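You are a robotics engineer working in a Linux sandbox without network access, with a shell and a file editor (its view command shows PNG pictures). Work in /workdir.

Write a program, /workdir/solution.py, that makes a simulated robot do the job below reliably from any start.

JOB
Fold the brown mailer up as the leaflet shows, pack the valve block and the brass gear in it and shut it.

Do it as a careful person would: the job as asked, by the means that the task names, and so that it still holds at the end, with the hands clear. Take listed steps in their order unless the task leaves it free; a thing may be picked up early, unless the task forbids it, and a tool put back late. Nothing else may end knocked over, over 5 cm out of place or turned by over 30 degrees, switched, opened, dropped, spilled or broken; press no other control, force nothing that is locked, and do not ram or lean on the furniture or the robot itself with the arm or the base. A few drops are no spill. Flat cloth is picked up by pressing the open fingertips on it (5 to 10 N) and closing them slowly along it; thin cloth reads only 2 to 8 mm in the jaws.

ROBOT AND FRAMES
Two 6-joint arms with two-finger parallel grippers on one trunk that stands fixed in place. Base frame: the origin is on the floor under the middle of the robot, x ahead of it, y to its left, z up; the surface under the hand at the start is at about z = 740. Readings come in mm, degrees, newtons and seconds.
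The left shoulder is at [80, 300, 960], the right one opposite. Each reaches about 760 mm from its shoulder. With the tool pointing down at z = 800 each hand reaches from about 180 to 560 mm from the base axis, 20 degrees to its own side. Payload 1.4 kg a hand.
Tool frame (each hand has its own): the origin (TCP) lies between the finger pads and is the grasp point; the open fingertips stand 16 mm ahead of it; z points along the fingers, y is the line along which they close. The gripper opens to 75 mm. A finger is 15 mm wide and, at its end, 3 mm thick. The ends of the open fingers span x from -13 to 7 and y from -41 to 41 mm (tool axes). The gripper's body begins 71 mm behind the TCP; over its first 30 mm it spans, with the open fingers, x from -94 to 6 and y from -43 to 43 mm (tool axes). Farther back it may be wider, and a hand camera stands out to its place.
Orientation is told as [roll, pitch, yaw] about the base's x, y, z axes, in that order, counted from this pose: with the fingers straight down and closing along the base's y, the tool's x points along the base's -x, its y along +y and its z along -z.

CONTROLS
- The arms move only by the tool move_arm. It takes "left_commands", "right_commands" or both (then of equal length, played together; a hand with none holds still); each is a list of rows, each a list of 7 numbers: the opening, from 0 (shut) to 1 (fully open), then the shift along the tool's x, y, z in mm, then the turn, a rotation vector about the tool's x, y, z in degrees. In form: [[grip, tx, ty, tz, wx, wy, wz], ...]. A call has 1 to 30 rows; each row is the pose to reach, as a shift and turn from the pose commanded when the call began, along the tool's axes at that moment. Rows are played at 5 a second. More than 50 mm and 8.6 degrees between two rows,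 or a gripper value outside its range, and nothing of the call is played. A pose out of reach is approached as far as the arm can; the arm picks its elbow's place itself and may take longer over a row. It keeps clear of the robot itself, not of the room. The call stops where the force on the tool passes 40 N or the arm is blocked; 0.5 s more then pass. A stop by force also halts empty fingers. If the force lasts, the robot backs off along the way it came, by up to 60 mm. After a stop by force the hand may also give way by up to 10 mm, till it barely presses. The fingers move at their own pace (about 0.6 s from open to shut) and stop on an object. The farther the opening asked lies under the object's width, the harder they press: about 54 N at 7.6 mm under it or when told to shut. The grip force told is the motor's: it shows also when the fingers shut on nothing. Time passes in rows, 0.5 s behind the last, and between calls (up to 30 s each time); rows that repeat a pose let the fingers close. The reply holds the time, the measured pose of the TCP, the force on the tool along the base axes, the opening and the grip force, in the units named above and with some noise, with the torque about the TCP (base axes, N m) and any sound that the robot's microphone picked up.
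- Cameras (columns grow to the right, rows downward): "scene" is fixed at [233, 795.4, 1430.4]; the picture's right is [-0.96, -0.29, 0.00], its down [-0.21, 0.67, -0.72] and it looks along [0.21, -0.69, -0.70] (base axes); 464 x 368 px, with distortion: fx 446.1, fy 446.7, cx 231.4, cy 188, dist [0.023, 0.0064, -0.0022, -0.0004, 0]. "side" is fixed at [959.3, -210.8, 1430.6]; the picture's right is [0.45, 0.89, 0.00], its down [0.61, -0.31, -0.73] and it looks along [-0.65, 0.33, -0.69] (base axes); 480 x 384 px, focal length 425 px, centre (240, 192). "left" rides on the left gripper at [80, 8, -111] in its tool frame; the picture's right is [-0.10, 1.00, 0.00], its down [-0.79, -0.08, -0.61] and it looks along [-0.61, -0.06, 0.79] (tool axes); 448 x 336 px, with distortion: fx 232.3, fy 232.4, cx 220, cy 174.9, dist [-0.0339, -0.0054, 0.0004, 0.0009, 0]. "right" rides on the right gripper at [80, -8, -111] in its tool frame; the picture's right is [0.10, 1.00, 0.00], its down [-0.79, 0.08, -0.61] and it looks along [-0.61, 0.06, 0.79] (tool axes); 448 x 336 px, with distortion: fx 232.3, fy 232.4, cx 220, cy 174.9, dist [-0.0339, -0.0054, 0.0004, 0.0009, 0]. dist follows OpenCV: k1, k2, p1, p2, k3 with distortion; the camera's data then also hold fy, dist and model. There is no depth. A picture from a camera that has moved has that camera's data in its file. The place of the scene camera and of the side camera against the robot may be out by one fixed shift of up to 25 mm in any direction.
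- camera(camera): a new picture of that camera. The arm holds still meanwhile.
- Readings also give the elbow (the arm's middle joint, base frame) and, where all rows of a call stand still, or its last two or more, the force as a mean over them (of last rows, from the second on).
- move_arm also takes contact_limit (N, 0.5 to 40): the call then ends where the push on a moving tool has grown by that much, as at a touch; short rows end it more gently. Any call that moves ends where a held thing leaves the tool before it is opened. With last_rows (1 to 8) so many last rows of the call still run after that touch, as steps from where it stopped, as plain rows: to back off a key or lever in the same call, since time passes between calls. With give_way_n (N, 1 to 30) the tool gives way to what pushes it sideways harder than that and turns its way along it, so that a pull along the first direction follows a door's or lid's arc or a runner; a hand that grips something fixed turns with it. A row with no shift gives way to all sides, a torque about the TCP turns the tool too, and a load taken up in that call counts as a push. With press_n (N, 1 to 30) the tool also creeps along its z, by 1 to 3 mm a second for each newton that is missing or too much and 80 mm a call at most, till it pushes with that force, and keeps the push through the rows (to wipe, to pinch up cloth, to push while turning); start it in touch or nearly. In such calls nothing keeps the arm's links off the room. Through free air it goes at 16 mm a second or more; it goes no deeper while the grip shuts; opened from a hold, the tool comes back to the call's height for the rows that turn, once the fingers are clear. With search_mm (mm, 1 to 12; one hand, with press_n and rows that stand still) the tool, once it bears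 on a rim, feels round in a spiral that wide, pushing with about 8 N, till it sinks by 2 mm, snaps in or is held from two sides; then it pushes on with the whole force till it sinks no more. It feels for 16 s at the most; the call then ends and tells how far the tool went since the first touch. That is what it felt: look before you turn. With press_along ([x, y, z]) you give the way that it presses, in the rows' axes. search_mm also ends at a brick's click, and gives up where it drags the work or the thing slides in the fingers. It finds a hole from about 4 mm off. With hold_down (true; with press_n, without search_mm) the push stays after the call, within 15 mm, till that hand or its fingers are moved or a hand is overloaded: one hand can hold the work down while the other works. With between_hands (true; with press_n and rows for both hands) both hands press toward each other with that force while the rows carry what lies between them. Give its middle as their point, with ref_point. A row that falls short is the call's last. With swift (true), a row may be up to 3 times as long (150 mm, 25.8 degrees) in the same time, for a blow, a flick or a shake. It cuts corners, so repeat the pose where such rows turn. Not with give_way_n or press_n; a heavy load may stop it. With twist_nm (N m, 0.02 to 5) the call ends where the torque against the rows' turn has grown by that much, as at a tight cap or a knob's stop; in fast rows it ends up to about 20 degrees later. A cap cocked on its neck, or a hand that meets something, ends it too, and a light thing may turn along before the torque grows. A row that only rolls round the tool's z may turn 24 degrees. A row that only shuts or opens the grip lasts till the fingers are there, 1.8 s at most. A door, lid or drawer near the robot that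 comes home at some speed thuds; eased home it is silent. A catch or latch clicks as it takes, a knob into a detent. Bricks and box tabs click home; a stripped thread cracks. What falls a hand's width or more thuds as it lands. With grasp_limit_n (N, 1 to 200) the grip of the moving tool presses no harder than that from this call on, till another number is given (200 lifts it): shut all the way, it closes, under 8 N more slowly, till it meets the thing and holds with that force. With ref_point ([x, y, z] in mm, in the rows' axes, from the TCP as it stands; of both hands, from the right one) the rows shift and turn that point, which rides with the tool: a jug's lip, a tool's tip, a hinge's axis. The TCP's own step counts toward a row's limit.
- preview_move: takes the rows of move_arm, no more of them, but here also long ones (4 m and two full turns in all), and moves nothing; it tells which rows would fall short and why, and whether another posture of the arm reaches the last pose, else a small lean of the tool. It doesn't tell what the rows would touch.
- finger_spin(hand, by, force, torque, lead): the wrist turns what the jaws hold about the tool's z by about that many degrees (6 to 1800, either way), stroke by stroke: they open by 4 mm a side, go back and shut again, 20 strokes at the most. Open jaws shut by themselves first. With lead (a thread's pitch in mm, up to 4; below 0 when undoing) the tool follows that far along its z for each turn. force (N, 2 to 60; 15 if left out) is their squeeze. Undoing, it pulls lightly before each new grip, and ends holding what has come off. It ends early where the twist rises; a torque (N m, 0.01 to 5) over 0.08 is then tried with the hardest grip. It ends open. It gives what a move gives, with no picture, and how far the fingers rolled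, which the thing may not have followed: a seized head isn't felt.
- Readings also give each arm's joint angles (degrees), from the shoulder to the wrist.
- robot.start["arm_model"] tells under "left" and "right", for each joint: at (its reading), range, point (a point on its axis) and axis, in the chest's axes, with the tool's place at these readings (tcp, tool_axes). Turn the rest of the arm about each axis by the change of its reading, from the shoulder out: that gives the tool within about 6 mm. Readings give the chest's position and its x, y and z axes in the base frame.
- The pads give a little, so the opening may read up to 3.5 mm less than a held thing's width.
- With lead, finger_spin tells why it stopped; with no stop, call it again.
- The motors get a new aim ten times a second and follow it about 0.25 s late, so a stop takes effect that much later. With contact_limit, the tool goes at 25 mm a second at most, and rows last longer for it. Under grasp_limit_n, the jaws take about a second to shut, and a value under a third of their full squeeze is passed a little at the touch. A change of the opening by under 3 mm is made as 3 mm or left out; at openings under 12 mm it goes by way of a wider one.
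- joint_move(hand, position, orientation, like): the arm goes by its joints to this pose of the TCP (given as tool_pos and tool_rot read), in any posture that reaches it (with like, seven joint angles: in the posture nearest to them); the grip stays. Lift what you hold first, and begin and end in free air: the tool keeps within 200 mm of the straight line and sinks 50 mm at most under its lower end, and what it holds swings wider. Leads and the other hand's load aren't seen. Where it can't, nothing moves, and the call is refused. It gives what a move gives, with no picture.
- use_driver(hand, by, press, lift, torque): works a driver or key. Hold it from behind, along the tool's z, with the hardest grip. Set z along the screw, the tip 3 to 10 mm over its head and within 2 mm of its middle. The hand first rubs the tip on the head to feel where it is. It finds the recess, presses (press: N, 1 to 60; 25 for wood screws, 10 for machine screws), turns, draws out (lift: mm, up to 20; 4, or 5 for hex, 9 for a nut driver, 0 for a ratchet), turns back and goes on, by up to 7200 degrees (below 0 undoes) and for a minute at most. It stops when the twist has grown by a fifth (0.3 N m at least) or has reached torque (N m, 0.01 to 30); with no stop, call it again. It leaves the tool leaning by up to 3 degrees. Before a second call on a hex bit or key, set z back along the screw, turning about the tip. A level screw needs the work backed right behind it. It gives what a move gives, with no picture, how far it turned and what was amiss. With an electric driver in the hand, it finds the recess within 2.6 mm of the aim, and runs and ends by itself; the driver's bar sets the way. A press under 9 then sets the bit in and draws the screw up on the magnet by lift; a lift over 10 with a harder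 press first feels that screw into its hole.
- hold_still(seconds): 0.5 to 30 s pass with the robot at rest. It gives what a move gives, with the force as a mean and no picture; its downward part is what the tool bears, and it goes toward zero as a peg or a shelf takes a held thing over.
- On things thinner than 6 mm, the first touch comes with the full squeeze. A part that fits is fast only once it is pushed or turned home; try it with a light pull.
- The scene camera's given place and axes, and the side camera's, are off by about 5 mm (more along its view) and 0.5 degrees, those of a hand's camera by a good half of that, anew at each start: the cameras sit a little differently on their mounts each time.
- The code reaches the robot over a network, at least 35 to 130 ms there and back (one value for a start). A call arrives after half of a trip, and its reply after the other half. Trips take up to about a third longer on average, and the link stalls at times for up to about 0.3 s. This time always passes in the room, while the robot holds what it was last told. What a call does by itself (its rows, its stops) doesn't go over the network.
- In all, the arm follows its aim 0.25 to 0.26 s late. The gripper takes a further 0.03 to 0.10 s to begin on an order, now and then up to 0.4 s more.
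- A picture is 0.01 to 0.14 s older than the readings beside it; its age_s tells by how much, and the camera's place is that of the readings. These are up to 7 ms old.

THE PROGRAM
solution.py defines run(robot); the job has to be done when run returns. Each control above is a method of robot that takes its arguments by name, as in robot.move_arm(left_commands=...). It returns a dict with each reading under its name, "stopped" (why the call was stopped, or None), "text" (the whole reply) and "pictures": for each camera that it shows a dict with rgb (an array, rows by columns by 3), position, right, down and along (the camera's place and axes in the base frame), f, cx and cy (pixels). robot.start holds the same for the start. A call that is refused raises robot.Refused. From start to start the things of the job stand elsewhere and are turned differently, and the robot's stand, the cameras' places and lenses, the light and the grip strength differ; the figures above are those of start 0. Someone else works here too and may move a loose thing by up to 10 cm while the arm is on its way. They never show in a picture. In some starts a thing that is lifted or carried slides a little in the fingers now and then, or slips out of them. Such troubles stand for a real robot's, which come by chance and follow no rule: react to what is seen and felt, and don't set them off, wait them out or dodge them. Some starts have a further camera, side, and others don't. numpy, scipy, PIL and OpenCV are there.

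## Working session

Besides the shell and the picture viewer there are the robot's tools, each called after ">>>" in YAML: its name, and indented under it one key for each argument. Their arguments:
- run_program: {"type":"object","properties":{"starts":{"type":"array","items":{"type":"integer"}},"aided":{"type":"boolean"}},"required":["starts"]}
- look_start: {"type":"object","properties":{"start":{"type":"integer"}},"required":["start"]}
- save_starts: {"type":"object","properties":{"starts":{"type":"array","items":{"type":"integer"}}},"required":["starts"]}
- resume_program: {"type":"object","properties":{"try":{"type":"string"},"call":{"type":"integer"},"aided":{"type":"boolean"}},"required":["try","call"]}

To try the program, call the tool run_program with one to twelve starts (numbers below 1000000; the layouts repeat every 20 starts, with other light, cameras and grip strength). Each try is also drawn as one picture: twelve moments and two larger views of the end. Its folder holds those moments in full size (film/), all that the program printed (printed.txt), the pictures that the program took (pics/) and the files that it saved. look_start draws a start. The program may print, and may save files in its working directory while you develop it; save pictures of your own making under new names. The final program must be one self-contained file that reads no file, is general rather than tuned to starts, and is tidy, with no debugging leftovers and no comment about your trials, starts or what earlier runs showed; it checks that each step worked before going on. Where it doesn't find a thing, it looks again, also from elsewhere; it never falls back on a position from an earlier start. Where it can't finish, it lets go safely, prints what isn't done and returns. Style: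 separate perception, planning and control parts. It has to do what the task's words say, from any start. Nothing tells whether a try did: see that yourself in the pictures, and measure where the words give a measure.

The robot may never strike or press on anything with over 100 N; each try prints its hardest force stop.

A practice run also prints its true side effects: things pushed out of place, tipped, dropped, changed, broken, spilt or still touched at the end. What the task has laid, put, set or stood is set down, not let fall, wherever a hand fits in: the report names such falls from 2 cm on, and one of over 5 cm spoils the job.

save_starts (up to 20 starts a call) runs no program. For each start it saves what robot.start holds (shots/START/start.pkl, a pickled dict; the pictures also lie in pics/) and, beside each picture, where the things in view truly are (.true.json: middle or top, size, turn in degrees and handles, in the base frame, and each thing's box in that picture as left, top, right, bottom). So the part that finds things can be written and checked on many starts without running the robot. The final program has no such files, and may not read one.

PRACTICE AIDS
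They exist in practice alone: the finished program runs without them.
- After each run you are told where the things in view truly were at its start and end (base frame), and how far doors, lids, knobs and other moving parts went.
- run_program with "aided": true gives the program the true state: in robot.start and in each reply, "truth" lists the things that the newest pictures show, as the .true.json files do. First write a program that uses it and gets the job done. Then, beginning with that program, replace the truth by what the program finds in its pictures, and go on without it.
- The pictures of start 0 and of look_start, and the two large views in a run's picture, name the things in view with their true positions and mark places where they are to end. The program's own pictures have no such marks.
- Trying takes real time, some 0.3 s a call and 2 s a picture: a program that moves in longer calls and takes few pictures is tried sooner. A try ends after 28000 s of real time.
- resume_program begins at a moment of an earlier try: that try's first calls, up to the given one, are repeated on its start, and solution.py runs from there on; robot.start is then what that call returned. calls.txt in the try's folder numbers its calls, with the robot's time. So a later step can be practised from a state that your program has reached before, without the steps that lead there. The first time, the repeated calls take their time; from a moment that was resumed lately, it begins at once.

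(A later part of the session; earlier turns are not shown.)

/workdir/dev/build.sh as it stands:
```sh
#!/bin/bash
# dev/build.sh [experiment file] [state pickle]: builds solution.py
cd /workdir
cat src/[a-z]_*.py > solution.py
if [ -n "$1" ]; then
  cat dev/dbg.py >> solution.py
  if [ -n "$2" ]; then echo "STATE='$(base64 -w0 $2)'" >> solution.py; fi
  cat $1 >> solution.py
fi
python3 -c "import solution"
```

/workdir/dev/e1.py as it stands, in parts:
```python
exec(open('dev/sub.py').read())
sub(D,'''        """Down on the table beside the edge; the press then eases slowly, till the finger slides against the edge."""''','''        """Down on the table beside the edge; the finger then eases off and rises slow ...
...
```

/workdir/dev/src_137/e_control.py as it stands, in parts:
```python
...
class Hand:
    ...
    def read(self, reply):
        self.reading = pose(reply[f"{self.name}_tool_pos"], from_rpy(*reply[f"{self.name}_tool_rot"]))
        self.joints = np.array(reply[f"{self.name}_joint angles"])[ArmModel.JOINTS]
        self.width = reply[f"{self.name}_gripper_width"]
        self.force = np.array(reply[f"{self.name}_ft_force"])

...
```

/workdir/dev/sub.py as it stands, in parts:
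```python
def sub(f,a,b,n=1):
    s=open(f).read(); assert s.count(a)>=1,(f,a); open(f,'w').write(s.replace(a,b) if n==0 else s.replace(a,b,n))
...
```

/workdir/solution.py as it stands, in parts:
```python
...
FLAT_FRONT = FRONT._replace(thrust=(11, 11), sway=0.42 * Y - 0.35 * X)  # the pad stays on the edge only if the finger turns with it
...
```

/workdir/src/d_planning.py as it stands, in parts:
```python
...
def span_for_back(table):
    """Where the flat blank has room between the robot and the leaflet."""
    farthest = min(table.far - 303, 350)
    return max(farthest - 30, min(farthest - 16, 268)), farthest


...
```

```bash
cd /workdir && dev/lg.sh 140_start88 3 4; grep -n "class Table" -A75 src/c_perception.py; for d in runs/137_* runs/126_*; do s=${d##*start}; echo "$((s%20)) $s $(grep 'survey err' $d/log.txt)"; done | sort -n
```

```text
=== 3 front wall call 167 t=290
#181 t=316 SEE0 360.0 0.3 y0.0 t0 B=40? | err [-1.7  0.5 -0. ] B:33/40 0.53 1s 
#203 t=366 SEE1 360.2 0.8 y0.0 t0 F=35 B=34 | err [-1.5  1.7 -0.2] F:40/35 0.51 1s 
#222 t=400 SEE2 359.8 1.0 y0.0 t0 F=88 B=34 | err [-1.5  2.2 -0.2] L:-6/-0 0.55 3s 
=== 4 END call 225 t=405
209:class Table:
210-    """Where the table's top is free, as the pictures around the flat blank show it."""
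211-
212-    def __init__(self, views, frame):
213-        tint, seen = mosaic(views, "tint")
214-        card = (panel_at(apply(inverse(frame), GROUND)) >= 0).astype(np.uint8)
215-        beside, around = (cv2.dilate(card, np.ones((size, size))) for size in (7, 21))
216-        self.tint = np.median(tint[(around > beside) & seen], 0)
217-        top = cv2.medianBlur((self.shows_top(tint, 0.06) & seen).astype(np.uint8), 5)
218-        x, y = GROUND[:, 0, 0], GROUND[0, :, 1]
219-        middle = np.searchsorted(x, frame[0, 3])
220-        self.near = float(np.median(x[middle - np.argmin(top[middle::-1, np.abs(y) < 400], 0)])) + CELL
221-        taken = ((np.linalg.norm(tint - self.tint, axis=-1) > 0.055) & (beside == 0)).astype(np.uint8)
222-        taken[-1] = 1
223-        broad = cv2.morphologyEx(cv2.medianBlur(taken, 3), cv2.MORPH_OPEN, np.ones((1, 35)))  # wider than any item
224-        self.far = float(np.percentile(x[middle + np.argmax(broad[middle:, np.abs(y) < 150], 0)], 25))
225-        wide = top[(x > self.near + 20) & (x < self.far - 20)].mean(0) > 0.3
226-        self.sides = float(y[wide].min()), float(y[wide].max())
227-
228-    def shows_top(self, tint, tolerance):
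229-        """Whether tints are those of the table, of the card or of a blend of both."""
230-        share = np.clip(tint @ self.tint / (self.tint @ self.tint), -0.1, 1.1)
231-        return np.linalg.norm(tint - share[..., None] * self.tint, axis=-1) < tolerance
232-
233-    def bears(self, point, margin):
234-        return point[0] > self.near + margin and self.sides[0] + margin < point[1] < self.sides[1] - margin
235-
236-
237-def _coloured(view, item, least):
238-    return (cv2.GaussianBlur(view.tint, (0, 0), 0.7) @ np.float32(item.hue) > least) & (view.hidden == 0)
239-
240-
241-def share_in_box(view, item, frame):
242-    """How much of an item's top a view from above shows between the walls of the box."""
243-    spots = np.stack(np.meshgrid(np.arange(-54, 55), np.arange(-88, 89), [CARD + ITEM_HEIGHT]), -1)[:, :, 0]
244-    shown, seen = view.sample(_coloured(view, item, 1.8).astype(np.uint8), view.project(apply(frame, spots))[0])
245-    top = cv2.contourArea(cv2.convexHull(item.corners[:, :2].astype(np.float32)))
246-    return cv2.medianBlur(shown * seen, 5).sum() / top
247-
248-
249-def _patches(view, item, table):
250-    """Hulls of the patches of an item's colour on the table, with none, some or all of the glare beside them."""
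251-    coloured, bright, hulls = _coloured(view, item, 1), view.rgb[..., :2].min(2), {}
252-    for glare in (255, 240, 210, 180):
253-        glaring = (bright > glare) & (view.cardness < 0.3) & (view.hidden == 0)
254-        count, labels = cv2.connectedComponents(cv2.morphologyEx((coloured | glaring).astype(np.uint8), cv2.MORPH_CLOSE, np.ones((3, 3))))
255-        for label in np.flatnonzero(np.bincount(labels[coloured], minlength=count)[1:] > 25) + 1:
256-            patch = (labels == label).astype(np.uint8)
257-            hull = cv2.convexHull(cv2.findNonZero(patch)).astype(np.float32)
258-            spots = view.on_level(hull, TABLE + ITEM_HEIGHT / 2)
259-            if not np.isfinite(spots).all() or np.ptp(spots, axis=0).max() > 4 * item.radius or cv2.contourArea(hull) < 20:
260-                continue
261-            around = (cv2.dilate(patch, np.ones((15, 15))) > cv2.dilate(patch, np.ones((7, 7)))) & (view.hidden == 0)
262-            if table.shows_top(view.tint[around], 0.1).sum() > 0.6 * around.sum() and table.bears(spots.mean(0), 5):
263-                hulls[hull.tobytes()] = hull
264-    return hulls.values()
265-
266-
267-class Sight(NamedTuple):
268-    """How well an item's shape fits a picture (1 at best), and in which stance and frame."""
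269-    fit: float = 0.0
270-    item: Item = None
271-    frame: np.ndarray = None
272-
273-
274-def _fitted(view, item, hull):
275-    """Where the item's silhouette shares most of its area with a hull; one that stands has to fit clearly better."""
276-    def miss(x):
277-        shape = cv2.convexHull(view.project(apply(on_table(*x, TABLE), item.corners))[0].astype(np.float32))
278-        shared = cv2.intersectConvexConvex(shape, hull)[0]
279-        return 1 - shared / (cv2.contourArea(shape) + cv2.contourArea(hull) - shared)
280-
281-    m = cv2.moments(hull)
282-    middle = view.on_level((m["m10"] / m["m00"], m["m01"] / m["m00"]), TABLE + item.height / 2)[0, :2]
283-    start = min((np.r_[middle, yaw] for yaw in range(0, 180, 10)), key=miss)
284-    fit = minimize(miss, start, method="Nelder-Mead",
0 80 survey err [-0.3 -0.6  0.2] 224.0 690.0 (-466.0, 646.0)
1 101 survey err [-0.4 -0.2 -0.1] 176.0 654.0 (-566.0, 626.0)
2 82 survey err [0.5 0.  0.2] 176.0 658.0 (-614.0, 578.0)
3 83 survey err [ 0.4  0.8 -0.4] 128.0 598.0 (-518.0, 646.0)
4 104 survey err [-0.4 -0.9  0.2] 128.0 810.0 (-466.0, 646.0)
4 84 survey err [-0.5 -0.4  0.3] 128.0 810.0 (-466.0, 646.0)
5 85 survey err [-1.3 -0.6  0.2] 224.0 690.0 (-518.0, 646.0)
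6 106 survey err [-0.2  1.  -0.2] 176.0 646.0 (-650.0, 530.0)
7 107 survey err [-0.2  0.9  0.1] 176.0 654.0 (-650.0, 530.0)
8 108 survey err [ 0.1  0.4 -0.1] 128.0 594.0 (-566.0, 630.0)
8 88 survey err [ 0.1 -0.4 -0. ] 128.0 594.0 (-566.0, 630.0)
9 109 survey err [ 0.2 -0.7  0. ] 128.0 598.0 (-650.0, 530.0)
9 89 survey err [ 0.4 -1.  -0. ] 128.0 598.0 (-650.0, 526.0)
10 90 survey err [-0.7  0.9 -0.1] 224.0 698.0 (-566.0, 630.0)
11 111 survey err [ 0.5  0.2 -0.2] 176.0 642.0 (-614.0, 578.0)
12 112 survey err [-0.2  0.2 -0.1] 272.0 750.0 (-566.0, 630.0)
12 92 survey err [-0.1 -0.1 -0.1] 276.0 750.0 (-566.0, 630.0)
13 113 survey err [-0.1  0.4 -0.2] 124.0 552.0 (-566.0, 622.0)
14 114 survey err [-0.3  0.6 -0.3] 172.0 592.0 (-518.0, 646.0)
15 95 survey err [-0.5  0.7  0.1] 224.0 664.0 (-466.0, 646.0)
16 116 survey err [ 1.2 -0.9  0.3] 124.0 606.0 (-650.0, 526.0)
17 97 survey err [-0.4  0.1 -0. ] 224.0 690.0 (-566.0, 630.0)
18 98 survey err [-0.  -0.2  0.1] 276.0 746.0 (-566.0, 630.0)
19 119 survey err [-0.  -0.2 -0.1] 272.0 751.0 (-466.0, 646.0)
```

```bash
cd /workdir && cat dev/tb5.py; for d in runs/137_*; do echo -n "$d: "; awk '/^===/{if(s!="")printf "%s:%d ",s,n; s=$2;n=0} /SEE/{n++} END{print ""}' $d/log.txt; grep -h "^PRINT" $d/log.txt | sort | uniq -c | cut -c1-150; done
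```

```text
__name__='x'
exec(open('/workdir/dev/tb4.py').read())
res={}
for run in order:
    m=M[run]; mosaic=lambda v,l:(m['tint'],m['seen']); t=Table(None,m['frame'])
    res.setdefault(int(run.split('start')[1])%20,[]).append(f'{t.near:.0f}/{t.far:.0f}/{t.sides[0]:.0f},{t.sides[1]:.0f}')
for k,v in res.items(): print(k,FAR[k],*v)
runs/137_start101: 0:0 1:0 2:4 3:3 4:1 5:3 6:2 7:1 8:2 9:2 10:1 11:1 12:1 13:1 14:3 
      1 PRINT 363.4 -3.0 y3.9 t0 L=91? T=88?
runs/137_start104: 0:0 1:0 2:5 3:3 4:1 5:3 6:2 7:1 8:2 9:2 10:1 11:1 12:1 13:1 14:3 
      1 PRINT 382.4 -2.6 y0.8 t0 L=91? T=88?
      1 PRINT setting the valve block aside: the valve block has been moved
runs/137_start106: 0:0 1:0 2:4 3:3 4:1 5:3 6:2 7:1 8:2 9:2 10:2 11:1 12:1 13:1 14:4 
      1 PRINT 366.4 -0.8 y4.4 t0 L=91 T=88?
      1 PRINT packing the brass gear: the brass gear has been moved
runs/137_start107: 0:0 1:0 2:4 3:3 4:1 5:3 6:2 7:1 8:2 9:2 10:1 11:1 12:1 13:1 14:3 
      1 PRINT 374.6 0.6 y-1.5 t0 L=91? T=88?
      1 PRINT setting the valve block aside: the valve block has been moved
runs/137_start108: 0:0 1:0 2:5 3:9 4:2 5:3 6:2 7:1 8:2 9:2 10:2 11:1 12:1 13:1 14:3 
      1 PRINT 362.0 -2.4 y2.4 t0 L=91 T=88?
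      1 PRINT raising the front wall: left hand out of reach, approached as far as the arm can: row 3 (row 3: the arm would meet the other arm; short 
      3 PRINT raising the front wall: left hand out of reach, approached as far as the arm can: row 3 (row 3: the arm would meet the other arm; short 
      1 PRINT raising the front wall: left hand out of reach, approached as far as the arm can: row 3 (row 3: the arm would meet the other arm; short 
      2 PRINT raising the front wall: left hand out of reach, approached as far as the arm can: row 3 (row 3: the arm would meet the other arm; short 
      1 PRINT setting the valve block aside: the valve block has been moved
runs/137_start109: 0:0 1:0 2:5 3:3 4:2 5:3 6:2 7:1 8:2 9:2 10:2 11:1 12:1 13:1 14:3 
      1 PRINT 375.2 1.0 y1.8 t0 L=91 T=88 lw=93
      1 PRINT packing the brass gear: the brass gear is not in the fingers
runs/137_start111: 0:0 1:0 2:4 3:3 4:1 5:3 6:2 7:1 8:2 9:2 10:1 11:1 12:1 13:1 14:4 
      1 PRINT 364.0 -0.4 y2.4 t0 L=91? T=88?
runs/137_start112: 0:0 1:0 2:6 3:3 4:1 5:3 6:2 7:1 8:2 9:2 10:2 11:1 12:1 13:1 14:3 
      1 PRINT 373.6 -3.4 y1.5 t0 L=91? T=88?
      1 PRINT packing the brass gear: the brass gear is not in the fingers
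runs/137_start113: 0:0 1:0 
      1 PRINT 245.4 14.5 y0.8 t0 
      1 PRINT STOPPED 2 raising the back wall
     10 PRINT raising the back wall: there is no room for the hand
runs/137_start114: 0:0 1:0 2:4 3:3 4:2 5:3 6:2 7:1 8:2 9:2 10:1 11:1 12:1 13:1 14:3 
      1 PRINT 367.0 -6.0 y4.1 t0 L=91 T=88?
runs/137_start116: 0:0 1:0 2:4 3:3 4:2 5:3 6:2 7:1 8:2 9:2 10:1 11:3 12:1 13:1 14:3 
      1 PRINT 373.8 3.2 y2.4 t0 L=91? T=88?
      1 PRINT packing the valve block: the valve block has been moved
runs/137_start119: 0:0 1:0 2:4 3:3 4:1 5:3 6:2 7:1 8:2 9:2 10:1 11:1 12:1 13:1 14:3 
      1 PRINT 378.4 -2.2 y0.2 t0 L=91 T=88?
      1 PRINT setting the brass gear aside: the brass gear has been moved
```

```bash
cd /workdir && python3 - <<'E'
exec(open('dev/sub.py').read())
sub(D,'''    """Where the flat blank has room between the robot and the leaflet."""
    farthest = min(table.far - 303, 350)
    return max(farthest - 30, min(farthest - 16, 268)), farthest
''','''    """Where the flat blank has room before the leaflet, and the hands have room before the robot."""
    farthest = np.clip(table.far - 303, 284, 350)
    return max(farthest - 30, 268), farthest
''')
E
sed -n 209,287p src/d_planning.py; sed -n 318,620p src/d_planning.py
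```

```text
class Purchase(NamedTuple):
    """Where shut fingertips bear on the blank's rim to slide it: they come down at the mouth and move in to the seat."""
    mouth: tuple
    seat: tuple
    attitudes: tuple


NOTCH = Purchase((128, 125), (121, 101), ((-90, 16, 0), (-90, 16, -10), (-65, 20, -18), (-45, 25, -25)))
BETWEEN_TABS = Purchase((0, 246), (0, 225), ((-90, -6, 0), (-90, 0, 0), (-45, 0, 0)))


def sliding(hand, arm, table, purchase, start, goal):
    """The path that takes the blank from one frame to another. The fingers lean ahead, so that their tips brush the table lightly."""
    mouth, seat = (np.array([u, SIDE[hand] * v, -3.5]) for u, v in purchase[:2])
    line = [apply(between(start, goal, share), seat) for share in (0, 0.25, 0.5, 0.75, 1)]
    places = [apply(start, mouth) + height * Z for height in (90, 22, 10, 0)] + line + [line[-1] + height * Z for height in (1, 2, 3, 4, 5)]
    places += [apply(goal, 0.3 * seat + 0.7 * mouth) + height * Z for height in (6, 12, 90)]
    if not all(table.bears(place, 8) for place in places):
        return None
    for ahead, angles in product((15, 7, 0), purchase.attitudes):
        upright = placed(hand, np.eye(4), [Way(pose(rot=finger_attitude(*angles)), 0)])[0].pose[:3, :3]
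        rot = turn(unit(np.cross(Z, line[-1] - line[0])), ahead) @ upright
        path = [fingertip_at(place + np.abs(rot[2, :2]) @ (5.5, 3) * Z, rot) for place in places]
        if feasible(arm, table, path):
            return path
    return None


class Grasp(NamedTuple):
    """The fingers reach down the sides of an item; they close along y of the frame."""
    hand: str
    frame: np.ndarray
    tilt: float
    lean: float

    def way(self, opening, height=0.0):
        place = 2 * self.tilt / PACKING_TILT, 0, 5.5 + height + max(opening, 36) / 2 * abs(sin(self.lean))
        return placed(self.hand, self.frame, [fingertip_at(place, finger_attitude(0, self.tilt, self.lean), opening, 0)])[0]

    def reachable(self, arm, table, mailer):
        path = [withdrawn(self.way(OPENING), back) for back in (HOVER, 100, 80, 60, 30, 0)] + [self.way(0, 25)]
        return all(clear_of(mailer, way) for way in path) and feasible(arm, table, path)


PACKING_TILT, HOVER = 35.0, 120.0
CLEARING = 355.0  # how far to either side the hands pass low over the table while they fold


def grasps(hand, item, frame):
    """Ways to take an item, the best first."""
    turns = np.arange(-120, 76, 15) if item.round else wrap(SIDE[hand] * yaw_of(frame) + np.array([0, 180]))
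    options = [(abs(heading + 10) / 60 + abs(tilt - PACKING_TILT) / 4 + abs(lean) / 3, heading, tilt, lean)
               for heading in turns if -140 < heading < 95 for tilt in (PACKING_TILT, 45, 20, 5) for lean in (0, -7, 7, -13, 13)]
    return [Grasp(hand, on_table(*frame[:2, 3], SIDE[hand] * heading, TABLE), tilt, lean) for _, heading, tilt, lean in sorted(options)]


def tipping(item, grasp):
    """The fingers come down astride the top of an item that stands, and one pushes it over toward free space."""
    way, across = grasp.way(50, 0.6 * item.height), grasp.frame[:3, 1]
    free = apply(STATION, (50, SIDE[grasp.hand] * 320, 0)) - grasp.frame[:3, 3]
    return [withdrawn(way, 35), way, way] + [way.shifted(np.copysign(44, across @ free) * across)] * 3


def gap_to_blank(point, start, goal):
    """How near the flat blank comes to a point while it slides from one frame to another."""
    spots = np.array([apply(inverse(between(start, goal, share)), point) for share in np.linspace(0, 1, 12)])
    return 0.0 if (panel_at(spots) >= 0).any() else np.linalg.norm((spots[:, None] - EDGE_POINT)[..., :2], axis=2).min()


def out_of_the_way(item, frame, start, goal):
    return np.abs(apply(frame, item.corners)[:, 1]).min() > CLEARING and gap_to_blank(frame[:3, 3], start, goal) > item.radius + 12


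def parking_places(hand, item, table, start, goal):
    """Frames where an item can wait while the mailer is folded, the best first."""
    frames = [on_table(x, SIDE[hand] * y, 0, TABLE) for y in (395, 430, 465, 500) for x in (430, 480, 380, 530, 330)]
    return [frame for frame in frames if table.bears(frame[:3, 3], item.radius + 15) and out_of_the_way(item, frame, start, goal)]


def behind_back_wall(angle, lever, v, gap):
    """A place outside the back wall, or the lid that goes on from it, and the push that holds the wall there."""
    bend = min(angle, 13) * max(0, 1 - WALL / lever)
    outward = np.array([sin(angle + bend), 0, -cos(angle + bend)])
    top = np.array([HALF_DEPTH + WALL * cos(angle), v, CARD / 2 + WALL * sin(angle)])
    place = top + (lever - WALL) * np.cross(outward, Y) + (CARD / 2 + gap) * outward
    return place, -outward * wall_moment(angle) / lever


def on_raised_ear(angle, tilt, opening=0.0):
    """The fingers take the ear of the lying back wall from its tip, and turn with the wall."""
    place = apply(ear_pose("back", angle, 55), (HALF_DEPTH + 40, EAR_HINGE + 28, CARD / 2))
    way = fingertip_at(place, turn(Y, -angle) @ finger_attitude(0, tilt, 35), opening, 0)
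    return way.pushing(behind_back_wall(angle, 50, 0, 0)[1])


def ear_lift_path(hand, arm, table, frame):
    """Way points over the ear and round it, and on up with the wall."""
    for top, tilt in product((56, 50, 45), (-5, 0, -10, 5, -15, -20, -25)):
        entry = on_raised_ear(0, tilt, 62)
        path = [withdrawn(entry, 35).shifted((-15, 0, 30)), withdrawn(entry, 35), entry]
        path += sweep(lambda angle: on_raised_ear(angle, tilt), 0, top, 6)
        if feasible(arm, table, placed(hand, frame, path)):
            return path
    return None


def at_back_wall(angle):
    """Shut fingers carry the lid's far end over, and move down to the wall for the last of the way."""
    share = np.interp(angle, (80, 115), (0, 1))
    rot = between(pose(rot=attitude(72, np.interp(angle, (25, 70), (17, 10)))), pose(rot=finger_attitude(-90, 42, 5)), share)[:3, :3]
    place, push = behind_back_wall(angle, np.interp(angle, (25, 95, 115, 138), (180, 176, 125, 66)), 84 - 20 * share, 7 - 3.5 * share)
    point = TIP - 24 * (1 - share) * Z
    return Way(pose(place - rot @ point, rot), 0.0, push, point)


def at_front_wall(angle):
    """The near finger pushes the wall over; the wall's top passes between the fingers."""
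    rot = finger_attitude(-90, np.interp(angle, (40, 80), (15, 35)), -np.interp(angle, (100, 150), (5, 10)))
    more = dict(rot=rot, across=np.interp(angle, (70, 130), (-4, 18)), opening=np.interp(angle, (45, 100), (OPENING, 24)))
    if angle < 85:
        return FRONT.on_pad(angle, **more)
    return FRONT.on_face(angle, np.interp(angle, (110, 140), (45, 50)), 0.7 * WALL_MOMENT, **more)


def nudging_front_wall(angle):
    return FRONT.on_face(angle, 50, 0.3 * WALL_MOMENT, rot=finger_attitude(-90, 38, -22), across=32, opening=0).shifted(-3 * X)


def ear_pose(wall, wall_angle, angle):
    return Mailer(np.eye(4), {wall: wall_angle, f"left {wall} ear": angle}).panel_poses()[f"left {wall} ear"]


def at_ear(wall, wall_angle, angle):
    """Shut fingers on the outer face of the left ear of the front or back wall."""
    panel, lever = ear_pose(wall, wall_angle, angle), 40
    if wall == "front":
        u, gap = -HALF_DEPTH - np.interp(angle, (60, 120), (12, 20)), 5.5
        rot = finger_attitude(-90, np.interp(angle, (60, 130), (42, 38)), np.interp(angle, (0, 150), (-8, 8)))
    else:
        u, gap = HALF_DEPTH + np.interp(angle, (20, 90), (36, 25)), 4
        rot = finger_attitude(0, np.interp(angle, (20, 100), (12, 32)), np.interp(angle, (10, 90, 150), (62, 30, 25)))
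    place = apply(panel, (u, EAR_HINGE + lever, -gap))
    return fingertip_at(place, rot).pushing(panel[:3, 2] * CREASE_MOMENT * 58 / lever)


def on_back_ear(wall_angle, opening=0.0, height=0.0):
    """The fingers take the back wall's ear by its faces and turn with the wall."""
    place = apply(ear_pose("back", wall_angle, 90), (HALF_DEPTH + 33, EAR_HINGE + 37, CARD / 2))
    return fingertip_at(place + height * (Z - 0.85 * X), finger_attitude(0, max(wall_angle - 45, -2) + height / 4, 0), opening, 0)


def at_side(angle):
    """Up to 90 degrees the side rises as one; from there to 270 the inner wall rolls over, ending between the fingers."""
    bend = max(angle - 90, 0)
    angles = {"left outer": min(angle, 90), "left rim": min(bend, 90), "left inner": max(bend - 90, 0)}
    panel = Mailer(np.eye(4), angles).panel_poses()["left inner"]
    lever = np.interp(angle, (40, 90), (45, 34))
    rot = finger_attitude(0, np.interp(angle, (10, 70, 150), (12, 30, 38)), np.interp(angle, (10, 90, 180, 250), (62, 22, 18, 0)))
    place = apply(panel, (0, 168.1 + lever, -np.interp(angle, (90, 180, 230), (5, 3, 0))))
    across = (HALF_WIDTH + CARD / 2 - place[1]) / rot[1, 1]
    opening = np.interp(angle, (90, 130), (0, 60)) if angle < 180 else min(60, across + 2)
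    force = CREASE_MOMENT * 112 / (lever + np.interp(angle, (90, 105), (70, 3))) * panel[:3, 2]
    if angle > 180:
        force[1] = -np.interp(angle, (180, 240), (0, 2))
    return fingertip_at(place, rot, opening, -1).pushing(force)


def behind_side(angle):
    """The jaws are open round a side that is bent already: one finger raises the outer wall, then the other comes down inside."""
    panel = Mailer(np.eye(4), {"left outer": min(angle, 90)}).panel_poses()["left outer"]
    rot = finger_attitude(0, np.interp(angle, (10, 70, 150), (12, 30, 38)), np.interp(angle, (45, 90, 200), (62, 45, 13)))
    way = fingertip_at(apply(panel, (0, HALF_WIDTH + 42, -2)), rot, np.interp(angle, (90, 200), (70, 47)), 1)
    return way.pushing(np.interp(angle, (60, 90), (3, 1)) * panel[:3, 2] - np.interp(angle, (120, 200), (0, 4)) * Z)


def on_rim(opening, height=0.0, force=0.0):
    """The fingers straddle the double wall, and the palm lies over its top."""
    rot = finger_attitude(0, 43, 0)
    return Way(pose(np.array([-30, 94.5, 68 + height]) - rot @ PALM, rot), opening, -force * Z, PALM)


def at_foot_of_side(opening, lean=0.0):
    """The fingertips straddle the double wall just over the floor."""
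    return fingertip_at((0, 100.5 - max(opening, 12) / 2 + 3 * (opening > 0), 9.5), finger_attitude(0, 28, lean), opening, 0)


def lid_panel(name, lid=0.0, tuck=0.0, wing=0.0):
    return Mailer(np.eye(4), {"back": 90, "lid": lid, "tuck": tuck, "left wing": wing}).panel_poses()[name]


LID_ROOT, LID_END = HALF_DEPTH + WALL, HALF_DEPTH + WALL + LID


def on_front_wall(opening):
    return fingertip_at((-HALF_DEPTH, 25, 38), finger_attitude(-90, 30, 0), opening, 0)


def at_wing(angle):
    """The near finger pushes the wing round; the far one comes up behind the lid and bears against it."""
    panel, lever = lid_panel("left wing", wing=angle), 36
    rot = finger_attitude(-90, np.interp(angle, (0, 60, 115), (52, 58, 76)), 0)
    place = apply(panel, (LID_ROOT + 50, HALF_LID + lever, -np.interp(angle, (0, 90), (5, 0))))
    opening = min(60, HALF_DEPTH + CARD / 2 + np.interp(angle, (105, 135), (14, 0)) - place[0])
    force = CREASE_MOMENT * 100 / lever * panel[:3, 2]
    force[0] = min(force[0], 0)
    return fingertip_at(place, rot, opening, -1).pushing(force * np.interp(angle, (130, 165), (1, 0)))


def on_tuck(angle, opening=0.0):
    """The fingers take the tuck by its faces and turn with it; opened, the upper one pushes it on."""
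    place = apply(lid_panel("tuck", tuck=angle), (LID_END + 41, 25, 0 if opening else CARD / 2))
    return fingertip_at(place, finger_attitude(-90, 45, -min(angle, 72)), opening, 1)


JAW_DEPTH = 45.0


def over_tuck(depth):
    """The jaws go down over the lid and narrow, so that the near finger folds the tuck in between them."""
    far, near = np.interp(depth, (8, 32), (22, 2)), np.interp(depth, (-26, 0, 20, JAW_DEPTH), (-39, -45, -43, -38))
    place, opening = (HALF_DEPTH + CARD / 2 + far, 20, WALL + LID + 3 - depth), far - near
    force = np.interp(depth, (-25, 0, 25), (0, 4, 4)) * np.array([0.15, 0, -1])
    return fingertip_at(place, finger_attitude(-90, 35, 0), opening, 1).pushing(force)


def carrying_lid(angle, opening=40.0, force=4.0):
    """Lid and tuck lie between the jaws and turn with the hand; the far pad bears on the lid's end."""
    lean = angle + min(angle / 2, 4)
    place = apply(lid_panel("lid", lid=angle), (LID_END + CARD / 2, 20, 0)) + JAW_DEPTH * np.array([sin(lean), 0, -cos(lean)])
    return fingertip_at(place, finger_attitude(-90, 35, -lean), opening, 1).pushing(-force * Z)


def astride_lid(lid, tuck, force=0.0):
    """One fingertip stands on the tuck and, once the hand may lean, one on the lid; each stays on its spot."""
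    near = apply(lid_panel("tuck", lid=lid, tuck=tuck), (LID_END + 35, 20, 0))
    span = apply(lid_panel("lid", lid=lid), (LID_END - 42, 20, 0)) - near
    rot = finger_attitude(-90, 28, -max(np.degrees(np.arctan2(span[2], span[0])), 0))
    return fingertip_at(near - 2.5 * rot[:, 2], rot, np.linalg.norm(span), -1).pushing(-force * Z)


def on_lid(lid, lean, opening, force):
    """The far fingertip presses on the lid."""
    place = apply(lid_panel("lid", lid=lid), (LID_END - 42, 20, -2.5))
    return fingertip_at(place, finger_attitude(-90, 28, -lean), opening, 1).pushing(-force * Z)
```

```bash
cd /workdir && sed -n 366,600p src/e_control.py
```

```text
    def raise_side(self, hand, way_at, start, end):
        path = sweep(way_at, start, end)
        entry = slack(path)[0]
        outside = withdrawn(entry.shifted((210 - apply(entry.pose, entry.point)[1]) * Y), 35)
        self.travel(hand, withdrawn(outside, 25).shifted(40 * Z), outside)
        self.move(hand, entry, *path)

    def roll_side(self, hand):
        """Raises the side from under it and rolls its inner wall over."""
        if self.mailer.angles[f"{hand} rim"] + self.mailer.angles[f"{hand} inner"] < 40:
            self.raise_side(hand, at_side, 8, 105)
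            stages = (at_side, 105, 165), (at_side, 165, 180), (at_side, 180, 195), (at_side, 195, 255)
        else:
            self.raise_side(hand, behind_side, 12, 90)
            stages = (behind_side, 90, 160), (behind_side, 160, 200), (at_side, 205, 255)
        self.turn_back_wall(86)
        for stage in stages:
            self.move(hand, *sweep(*stage))
        self.turn_back_wall(90)

    def seat_side(self, hand):
        """Pinches the double wall and presses it down till its tabs click."""
        for _ in range(4):
            self.move(hand, at_foot_of_side(34, 7), *[at_foot_of_side(0, 7)] * 4, *[at_foot_of_side(0)] * 3, grasp_limit_n=200, spin=2)
            if self.body[hand].width < 10.5:
                break
        if self.body[hand].width < 5.5:
            raise Trouble("the inner wall is not between the fingers")
        self.move(hand, *[at_foot_of_side(20)] * 3, on_rim(20, 5))
        self.move(hand, *[on_rim(0, 5)] * 6, grasp_limit_n=7)
        for force in (8, 14, 18, 22):
            self.move(hand, *[on_rim(0, 0, force)] * 2)
            if self.body.clicked or np.linalg.norm(self.body[hand].force) > 30:
                break
        self.move(hand, on_rim(0, 0, 8), *[on_rim(20, 0, 8)] * 3, *[on_rim(20, 0, 22)] * 3)
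        self.move(hand, on_rim(24), on_rim(24, 6))

    def hold_side(self, hand):
        """One hand takes the finished double wall; the other is left free, at rest."""
        if not self.holding(hand, on_rim):
            self.free_hands()
            self.travel(hand, on_rim(24, 70), on_rim(24, 6))
            self.move(hand, on_rim(24, 3), on_rim(24, 0, 6), *[on_rim(0, 0, 14)] * 5, grasp_limit_n=25)
            self.keep(hand, on_rim)

    # ---- items

    def lay_down(self, item, grasp):
        path = tipping(item, grasp)
        self.body.move(grasp.hand, path[0], step=25)
        self.body.move(grasp.hand, *path, step=6)
        self.body.move(grasp.hand, withdrawn(path[-1], 70), **BRISK)

    def take(self, item, grasp):
        """Closes on an item and lifts it a little; tells how much higher than planned the fingers hold it."""
        hand = grasp.hand
        self.body.move(hand, *[grasp.way(0)] * 6, grasp_limit_n=200)
        higher = -self.body[hand].lag[2]
        self.carry(item, hand)
        self.carry(item, hand, grasp.way(0, 22))
        return higher

    def carry(self, item, hand, *path, step=20):
        if path:
            self.body.move(hand, *path, step=step, carrying=True)
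        if abs(self.body[hand].width - item.width + 1.5) > 5:
            raise Slip(f"the {item.name} is not in the fingers")

    def set_down(self, item, hand, way):
        self.carry(item, hand, way.shifted(8 * Z), way, way.pushing(-2 * Z), step=10)
        free = way._replace(opening=item.width + 12)
        self.body.move(hand, *[free] * 4, free.shifted(25 * Z))
        self.body.move(hand, withdrawn(free.shifted(65 * Z), 20), withdrawn(free.shifted(65 * Z), 70), **BRISK)

    def put_aside(self, item, grasp, parking):
        higher = self.take(item, grasp)
        self.carry(item, grasp.hand, parking.way(0, 22))
        self.set_down(item, grasp.hand, parking.way(0, higher))

    def put_in(self, item, grasp):
        hand, frame = grasp.hand, self.mailer.frame
        down = grasp._replace(frame=frame @ pose((*item.spot, CARD))).way(0, self.take(item, grasp))
        u, out = frame[:3, 0], SIDE[hand] * frame[:3, 1]
        beside = down.shifted(-10 * u + (205 - SIDE[hand] * item.spot[1]) * out)
        self.carry(item, hand, beside.shifted(25 * Z))
        self.carry(item, hand, beside.shifted(88 * Z), down.shifted(-6 * u + 86 * Z), step=32)
        self.carry(item, hand, down.shifted(-3 * u + 40 * Z), step=10)
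        self.set_down(item, hand, down)

    # ---- wings, tuck and lid

    def hold_front_wall(self, hand, force=15):
        entry = on_front_wall(36)
        self.travel(hand, entry.shifted((-10, 30, 85)), entry.shifted((0, 0, 45)))
        self.move(hand, entry, *[on_front_wall(0)] * 5, on_front_wall(0).pushing(-force * Z), grasp_limit_n=200)
        self.keep(hand, on_front_wall)
        if self.body[hand].width < 1:
            raise Trouble("the fingers missed the front wall")

    def fold_wing(self, hand):
        start = self.mailer.angles[f"{hand} wing"]
        entry = slack([at_wing(start)])[0]
        behind = -10 * lid_panel("left wing", wing=start)[:3, 2]
        self.travel(hand, entry.shifted(behind + (-25, 105, 50)), entry.shifted(behind + (0, 55, 15)))
        self.move(hand, entry.shifted(behind), entry, *sweep(at_wing, start, 90))
        self.move(hand, *sweep(at_wing, 90, 170), *[at_wing(170)] * 2, grasp_limit_n=25)
        self.move(hand, *slack(sweep(at_wing, 170, 75, 16)))
        self.travel(hand, self.here(hand).shifted((0, 70, 25)))

    def bend_tuck(self, hand):
        start = max(self.mailer.angles["tuck"], 0)
        entry = on_tuck(start, 44).shifted(20 * X)
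        self.travel(hand, withdrawn(entry, 55).shifted((-30, 30, 0)), withdrawn(entry, 45))
        self.move(hand, entry, *[on_tuck(start)] * 5, grasp_limit_n=200)
        self.move(hand, *sweep(lambda angle: on_tuck(angle).pushing((min(angle / 6, 2), 0, -8)), start, 72))
        over = sweep(lambda angle: on_tuck(angle, 22).pushing((2, 0, -5.5)), 72, 100)
        self.move(hand, *over)
        self.insist(hand, over[-1])
        self.move(hand, *sweep(lambda angle: on_tuck(angle, 22), 100, 72), on_tuck(55, 34))
        self.travel(hand, withdrawn(self.here(hand), 50))

    def crease_lid(self, hand):
        entry = over_tuck(-40)
        self.travel(hand, entry.shifted((-40, 30, 35)), entry.shifted(15 * Z))
        self.move(hand, *sweep(over_tuck, -40, JAW_DEPTH))
        self.move(hand, *sweep(carrying_lid, 0, 52, 5))
        self.move(hand, *sweep(lambda angle: carrying_lid(angle, 40, 1), 52, 34), *[carrying_lid(34, 68, 0)] * 3)
        self.travel(hand, withdrawn(self.here(hand), 80))

    def shut_lid(self, hand):
        """Steers the tuck in behind the front wall, then presses the lid down."""
        lid, tuck = self.mailer.angles["lid"], self.mailer.angles["tuck"]
        entry = astride_lid(lid, tuck)
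        self.travel(hand, entry.shifted((-20, 60, 70)), entry.shifted(45 * Z), entry.shifted(20 * Z))
        self.move(hand, entry, *[astride_lid(*stage) for stage in ((35, 88, 2), (44, 96, 3)) if stage[0] > lid])
        self.move(hand, astride_lid(max(lid, 47), 112, 3), astride_lid(max(lid, 50), 128, 4))
        for angle in (60, 68):
            self.move(hand, astride_lid(max(lid, angle - 4), 128, 5), astride_lid(max(lid, angle), 126, 6))
        self.move(hand, astride_lid(70, 100, 7), on_lid(72, 5, 65, 7), on_lid(76, -8, OPENING, 7), on_lid(80, -8, OPENING, 7))
        self.press_lid(hand)

    def press_lid(self, hand):
        for force in (8, 14):
            self.move(hand, *[on_lid(90, -8, OPENING, force)] * 3)
        self.move(hand, self.here(hand), self.here(hand).shifted(30 * Z), step=4)
        self.travel(hand, withdrawn(self.here(hand), 110))
```

```bash
cd /workdir && dev/build.sh && python3 dev/unused.py; wc -l solution.py; grep -n -i "truth\|debug\|pickle\|open(" solution.py; cp -r src dev/src_141; cp solution.py dev/solution_141.py; md5sum solution.py
```

```text
def run 2214
long lines 0 140
2228 solution.py
bbd7662c03405bc3afb33299406d7ab4  solution.py
```

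>>> run_program:
  starts: [133,128,120,124,123,134,135,138,122,125,130,137]

```text
start 133: the program ran to its end; ended at 1166 s after 541 calls; force stops 0; side effects: none; picture: runs/141_start133/film.png
truly, at the start (base frame, mm): brown mailer middle [271.0, 70.0, 741.0], turned -63.0 degrees; valve block middle [439.0, 318.0, 748.0], turned 10.0 degrees; brown mailer inside top [274.0, 72.0, 743.0], turned -63.0 degrees; brass gear middle [524.0, -304.0, 748.0], turned -5.0 degrees; brown mailer left back ear middle [294.0, 216.0, 741.0], turned to 0.0 degrees (shut 90.0, open 0.0); brown mailer left lid wing middle [377.0, 247.0, 741.0], turned to 0.0 degrees (shut 90.0, open 0.0); brown mailer back wall middle [349.0, 110.0, 741.0], turned to -0.0 degrees (shut 90.0, open 0.0); brown mailer lid middle [426.0, 148.0, 741.0], turned to -0.0 degrees (shut 90.0, open 0.0); brown mailer left outer wall middle [212.0, 186.0, 741.0], turned to -0.0 degrees (shut 90.0, open 0.0); brown mailer left wall top middle [197.0, 217.0, 741.0], turned to 0.0 degrees (shut 90.0, open 0.0); brown mailer left inner wall middle [181.0, 248.0, 741.0], turned to 0.0 degrees (shut 90.0, open 0.0); brown mailer tuck flap middle [500.0, 186.0, 741.0], turned to -0.0 degrees (shut 90.0, open 0.0); brown mailer left front ear middle [139.0, 138.0, 741.0], turned to -0.0 degrees (shut 90.0, open 0.0); brown mailer right lid wing middle [476.0, 50.0, 741.0], turned to 0.0 degrees (shut 90.0, open 0.0); brown mailer right back ear middle [402.0, 2.0, 741.0], turned to 0.0 degrees (shut 90.0, open 0.0); brown mailer front wall middle [192.0, 31.0, 741.0], turned to 0.0 degrees (shut 90.0, open 0.0)
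truly, at the end (base frame, mm): brown mailer middle [371.0, -3.0, 741.0], turned -89.0 degrees; valve block middle [373.0, 28.0, 751.0], turned 0.0 degrees; brass gear middle [368.0, -34.0, 751.0], turned -34.0 degrees; brown mailer right wall top middle [372.0, -98.0, 804.0], turned to 91.2 degrees (shut 90.0, open 0.0); brown mailer left wall top middle [371.0, 93.0, 804.0], turned to 90.7 degrees (shut 90.0, open 0.0); brown mailer right outer wall middle [372.0, -101.0, 773.0], turned to 89.6 degrees (shut 90.0, open 0.0); brown mailer right lid wing middle [373.0, -90.0, 779.0], turned to 89.0 degrees (shut 90.0, open 0.0); brown mailer right inner wall middle [372.0, -94.0, 773.0], turned to 88.2 degrees (shut 90.0, open 0.0); brown mailer left outer wall middle [371.0, 96.0, 773.0], turned to 89.6 degrees (shut 90.0, open 0.0); brown mailer left lid wing middle [372.0, 85.0, 779.0], turned to 89.0 degrees (shut 90.0, open 0.0); brown mailer left inner wall middle [371.0, 89.0, 773.0], turned to 88.7 degrees (shut 90.0, open 0.0); brown mailer left back ear middle [401.0, 93.0, 771.0], turned to 89.5 degrees (shut 90.0, open 0.0); brown mailer lid middle [372.0, -3.0, 802.0], turned to 91.1 degrees (shut 90.0, open 0.0); brown mailer front wall middle [315.0, -3.0, 773.0], turned to 89.2 degrees (shut 90.0, open 0.0); brown mailer tuck flap middle [318.0, -3.0, 772.0], turned to 88.5 degrees (shut 90.0, open 0.0); brown mailer back wall middle [427.0, -2.0, 773.0], turned to 91.2 degrees (shut 90.0, open 0.0)
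truly, parts that move: brown mailer left back ear turns from 90 (shut) to 0 (open) degrees: 0 at the start, 0 to 160 on the way, 89.5 at the end; brown mailer left lid wing turns from 90 (shut) to 0 (open) degrees: 0 at the start, 0 to 169.5 on the way, 89 at the end; brown mailer back wall turns from 90 (shut) to 0 (open) degrees: -0 at the start, -0 to 121.6 on the way, 91.2 at the end; brown mailer lid turns from 90 (shut) to 0 (open) degrees: -0 at the start, -1.5 to 91.2 on the way, 91.1 at the end; brown mailer left outer wall turns from 90 (shut) to 0 (open) degrees: -0 at the start, -0 to 90.4 on the way, 89.6 at the end; brown mailer left wall top turns from 90 (shut) to 0 (open) degrees: 0 at the start, 0 to 98.1 on the way, 90.7 at the end; brown mailer left inner wall turns from 90 (shut) to 0 (open) degrees: 0 at the start, 0 to 106.7 on the way, 88.7 at the end; brown mailer tuck flap turns from 90 (shut) to 0 (open) degrees: -0 at the start, -1.3 to 141 on the way, 88.5 at the end

start 128: the program ran to its end; ended at 1153 s after 556 calls; force stops 0; side effects: none; picture: runs/141_start128/film.png
truly, at the start (base frame, mm): brown mailer middle [285.0, 58.0, 741.0], turned -87.0 degrees; valve block middle [407.0, 328.0, 748.0], turned -51.0 degrees; brown mailer inside top [289.0, 58.0, 743.0], turned -87.0 degrees; brass gear middle [493.0, -237.0, 748.0], turned -172.0 degrees; brown mailer right outer wall middle [293.0, -72.0, 741.0], turned to -0.0 degrees (shut 90.0, open 0.0); brown mailer right wall top middle [295.0, -107.0, 741.0], turned to 0.0 degrees (shut 90.0, open 0.0); brown mailer right back ear middle [379.0, -57.0, 741.0], turned to 0.0 degrees (shut 90.0, open 0.0); brown mailer right inner wall middle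 [297.0, -141.0, 741.0], turned to 0.0 degrees (shut 90.0, open 0.0); brown mailer right front ear middle [206.0, -67.0, 741.0], turned to -0.0 degrees (shut 90.0, open 0.0); brown mailer right lid wing middle [466.0, -42.0, 741.0], turned to 0.0 degrees (shut 90.0, open 0.0); brown mailer back wall middle [373.0, 63.0, 741.0], turned to -0.0 degrees (shut 90.0, open 0.0); brown mailer front wall middle [198.0, 53.0, 741.0], turned to 0.0 degrees (shut 90.0, open 0.0); brown mailer lid middle [459.0, 68.0, 741.0], turned to -0.0 degrees (shut 90.0, open 0.0); brown mailer tuck flap middle [542.0, 73.0, 741.0], turned to -0.0 degrees (shut 90.0, open 0.0); brown mailer left back ear middle [365.0, 183.0, 741.0], turned to 0.0 degrees (shut 90.0, open 0.0); brown mailer left outer wall middle [278.0, 188.0, 741.0], turned to -0.0 degrees (shut 90.0, open 0.0)
truly, at the end (base frame, mm): brown mailer middle [374.0, -3.0, 741.0], turned -86.0 degrees; valve block middle [370.0, 36.0, 751.0], turned 2.0 degrees; brown mailer inside top [378.0, -3.0, 743.0], turned -86.0 degrees; brass gear middle [375.0, -36.0, 751.0], turned 163.0 degrees; brown mailer right wall top middle [380.0, -98.0, 804.0], turned to 91.0 degrees (shut 90.0, open 0.0); brown mailer left wall top middle [368.0, 92.0, 805.0], turned to 90.3 degrees (shut 90.0, open 0.0); brown mailer right outer wall middle [380.0, -101.0, 773.0], turned to 89.6 degrees (shut 90.0, open 0.0); brown mailer left front ear middle [336.0, 90.0, 772.0], turned to 89.5 degrees (shut 90.0, open 0.0); brown mailer left outer wall middle [368.0, 95.0, 773.0], turned to 89.6 degrees (shut 90.0, open 0.0); brown mailer right lid wing middle [380.0, -90.0, 779.0], turned to 89.0 degrees (shut 90.0, open 0.0); brown mailer right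 inner wall middle [380.0, -94.0, 773.0], turned to 88.4 degrees (shut 90.0, open 0.0); brown mailer left inner wall middle [368.0, 88.0, 773.0], turned to 89.1 degrees (shut 90.0, open 0.0); brown mailer left lid wing middle [369.0, 84.0, 779.0], turned to 89.1 degrees (shut 90.0, open 0.0); brown mailer left back ear middle [399.0, 94.0, 771.0], turned to 89.5 degrees (shut 90.0, open 0.0); brown mailer right back ear middle [411.0, -96.0, 771.0], turned to 89.5 degrees (shut 90.0, open 0.0); brown mailer lid middle [374.0, -3.0, 802.0], turned to 91.1 degrees (shut 90.0, open 0.0)
truly, parts that move: brown mailer right outer wall turns from 90 (shut) to 0 (open) degrees: -0 at the start, -0 to 90.4 on the way, 89.6 at the end; brown mailer right wall top turns from 90 (shut) to 0 (open) degrees: 0 at the start, 0 to 91.2 on the way, 91 at the end; brown mailer right back ear turns from 90 (shut) to 0 (open) degrees: 0 at the start, -1 to 169.4 on the way, 89.5 at the end; brown mailer right inner wall turns from 90 (shut) to 0 (open) degrees: 0 at the start, 0 to 107 on the way, 88.4 at the end; brown mailer right front ear turns from 90 (shut) to 0 (open) degrees: -0 at the start, -69 to 172 on the way, 89.5 at the end; brown mailer right lid wing turns from 90 (shut) to 0 (open) degrees: 0 at the start, 0 to 171.9 on the way, 89 at the end; brown mailer back wall turns from 90 (shut) to 0 (open) degrees: -0 at the start, -0 to 91.2 on the way, 91.2 at the end; brown mailer front wall turns from 90 (shut) to 0 (open) degrees: 0 at the start, 0 to 158.5 on the way, 89.2 at the end

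start 120: the program ran to its end; ended at 1153 s after 537 calls; force stops 1, the hardest at 40 N; side effects: none; picture: runs/141_start120/film.png
truly, at the start (base frame, mm): brown mailer middle [344.0, 93.0, 741.0], turned -69.0 degrees; valve block middle [412.0, 461.0, 748.0], turned -143.0 degrees; brown mailer inside top [348.0, 95.0, 743.0], turned -69.0 degrees; brass gear middle [374.0, -187.0, 748.0], turned -106.0 degrees; brown mailer right front ear middle [306.0, -50.0, 741.0], turned to -0.0 degrees (shut 90.0, open 0.0); brown mailer front wall middle [262.0, 62.0, 741.0], turned to 0.0 degrees (shut 90.0, open 0.0); brown mailer right outer wall middle [391.0, -28.0, 741.0], turned to -0.0 degrees (shut 90.0, open 0.0); brown mailer right wall top middle [403.0, -61.0, 741.0], turned to 0.0 degrees (shut 90.0, open 0.0); brown mailer right inner wall middle [416.0, -93.0, 741.0], turned to 0.0 degrees (shut 90.0, open 0.0); brown mailer left inner wall middle [273.0, 279.0, 741.0], turned to 0.0 degrees (shut 90.0, open 0.0); brown mailer left wall top middle [285.0, 247.0, 741.0], turned to 0.0 degrees (shut 90.0, open 0.0); brown mailer left back ear middle [382.0, 236.0, 741.0], turned to 0.0 degrees (shut 90.0, open 0.0); brown mailer left outer wall middle [297.0, 215.0, 741.0], turned to -0.0 degrees (shut 90.0, open 0.0); brown mailer right back ear middle [468.0, 13.0, 741.0], turned to 0.0 degrees (shut 90.0, open 0.0); brown mailer left lid wing middle [468.0, 259.0, 741.0], turned to 0.0 degrees (shut 90.0, open 0.0); brown mailer left front ear middle [220.0, 174.0, 741.0], turned to -0.0 degrees (shut 90.0, open 0.0)
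truly, at the end (base frame, mm): brown mailer middle [375.0, -4.0, 741.0], turned -86.0 degrees; valve block middle [374.0, 29.0, 751.0], turned -175.0 degrees; brown mailer inside top [379.0, -4.0, 743.0], turned -86.0 degrees; brass gear middle [377.0, -36.0, 751.0], turned -145.0 degrees; brown mailer right wall top middle [383.0, -99.0, 804.0], turned to 90.8 degrees (shut 90.0, open 0.0); brown mailer left wall top middle [368.0, 91.0, 804.0], turned to 90.6 degrees (shut 90.0, open 0.0); brown mailer right front ear middle [351.0, -101.0, 772.0], turned to 89.5 degrees (shut 90.0, open 0.0); brown mailer right outer wall middle [383.0, -102.0, 773.0], turned to 89.6 degrees (shut 90.0, open 0.0); brown mailer left outer wall middle [368.0, 94.0, 773.0], turned to 89.6 degrees (shut 90.0, open 0.0); brown mailer left front ear middle [336.0, 88.0, 772.0], turned to 89.5 degrees (shut 90.0, open 0.0); brown mailer right lid wing middle [383.0, -91.0, 779.0], turned to 89.1 degrees (shut 90.0, open 0.0); brown mailer right inner wall middle [382.0, -95.0, 773.0], turned to 88.5 degrees (shut 90.0, open 0.0); brown mailer left inner wall middle [369.0, 87.0, 773.0], turned to 88.8 degrees (shut 90.0, open 0.0); brown mailer left lid wing middle [370.0, 83.0, 779.0], turned to 89.1 degrees (shut 90.0, open 0.0); brown mailer left back ear middle [399.0, 93.0, 771.0], turned to 89.5 degrees (shut 90.0, open 0.0); brown mailer right back ear middle [413.0, -97.0, 771.0], turned to 89.5 degrees (shut 90.0, open 0.0)
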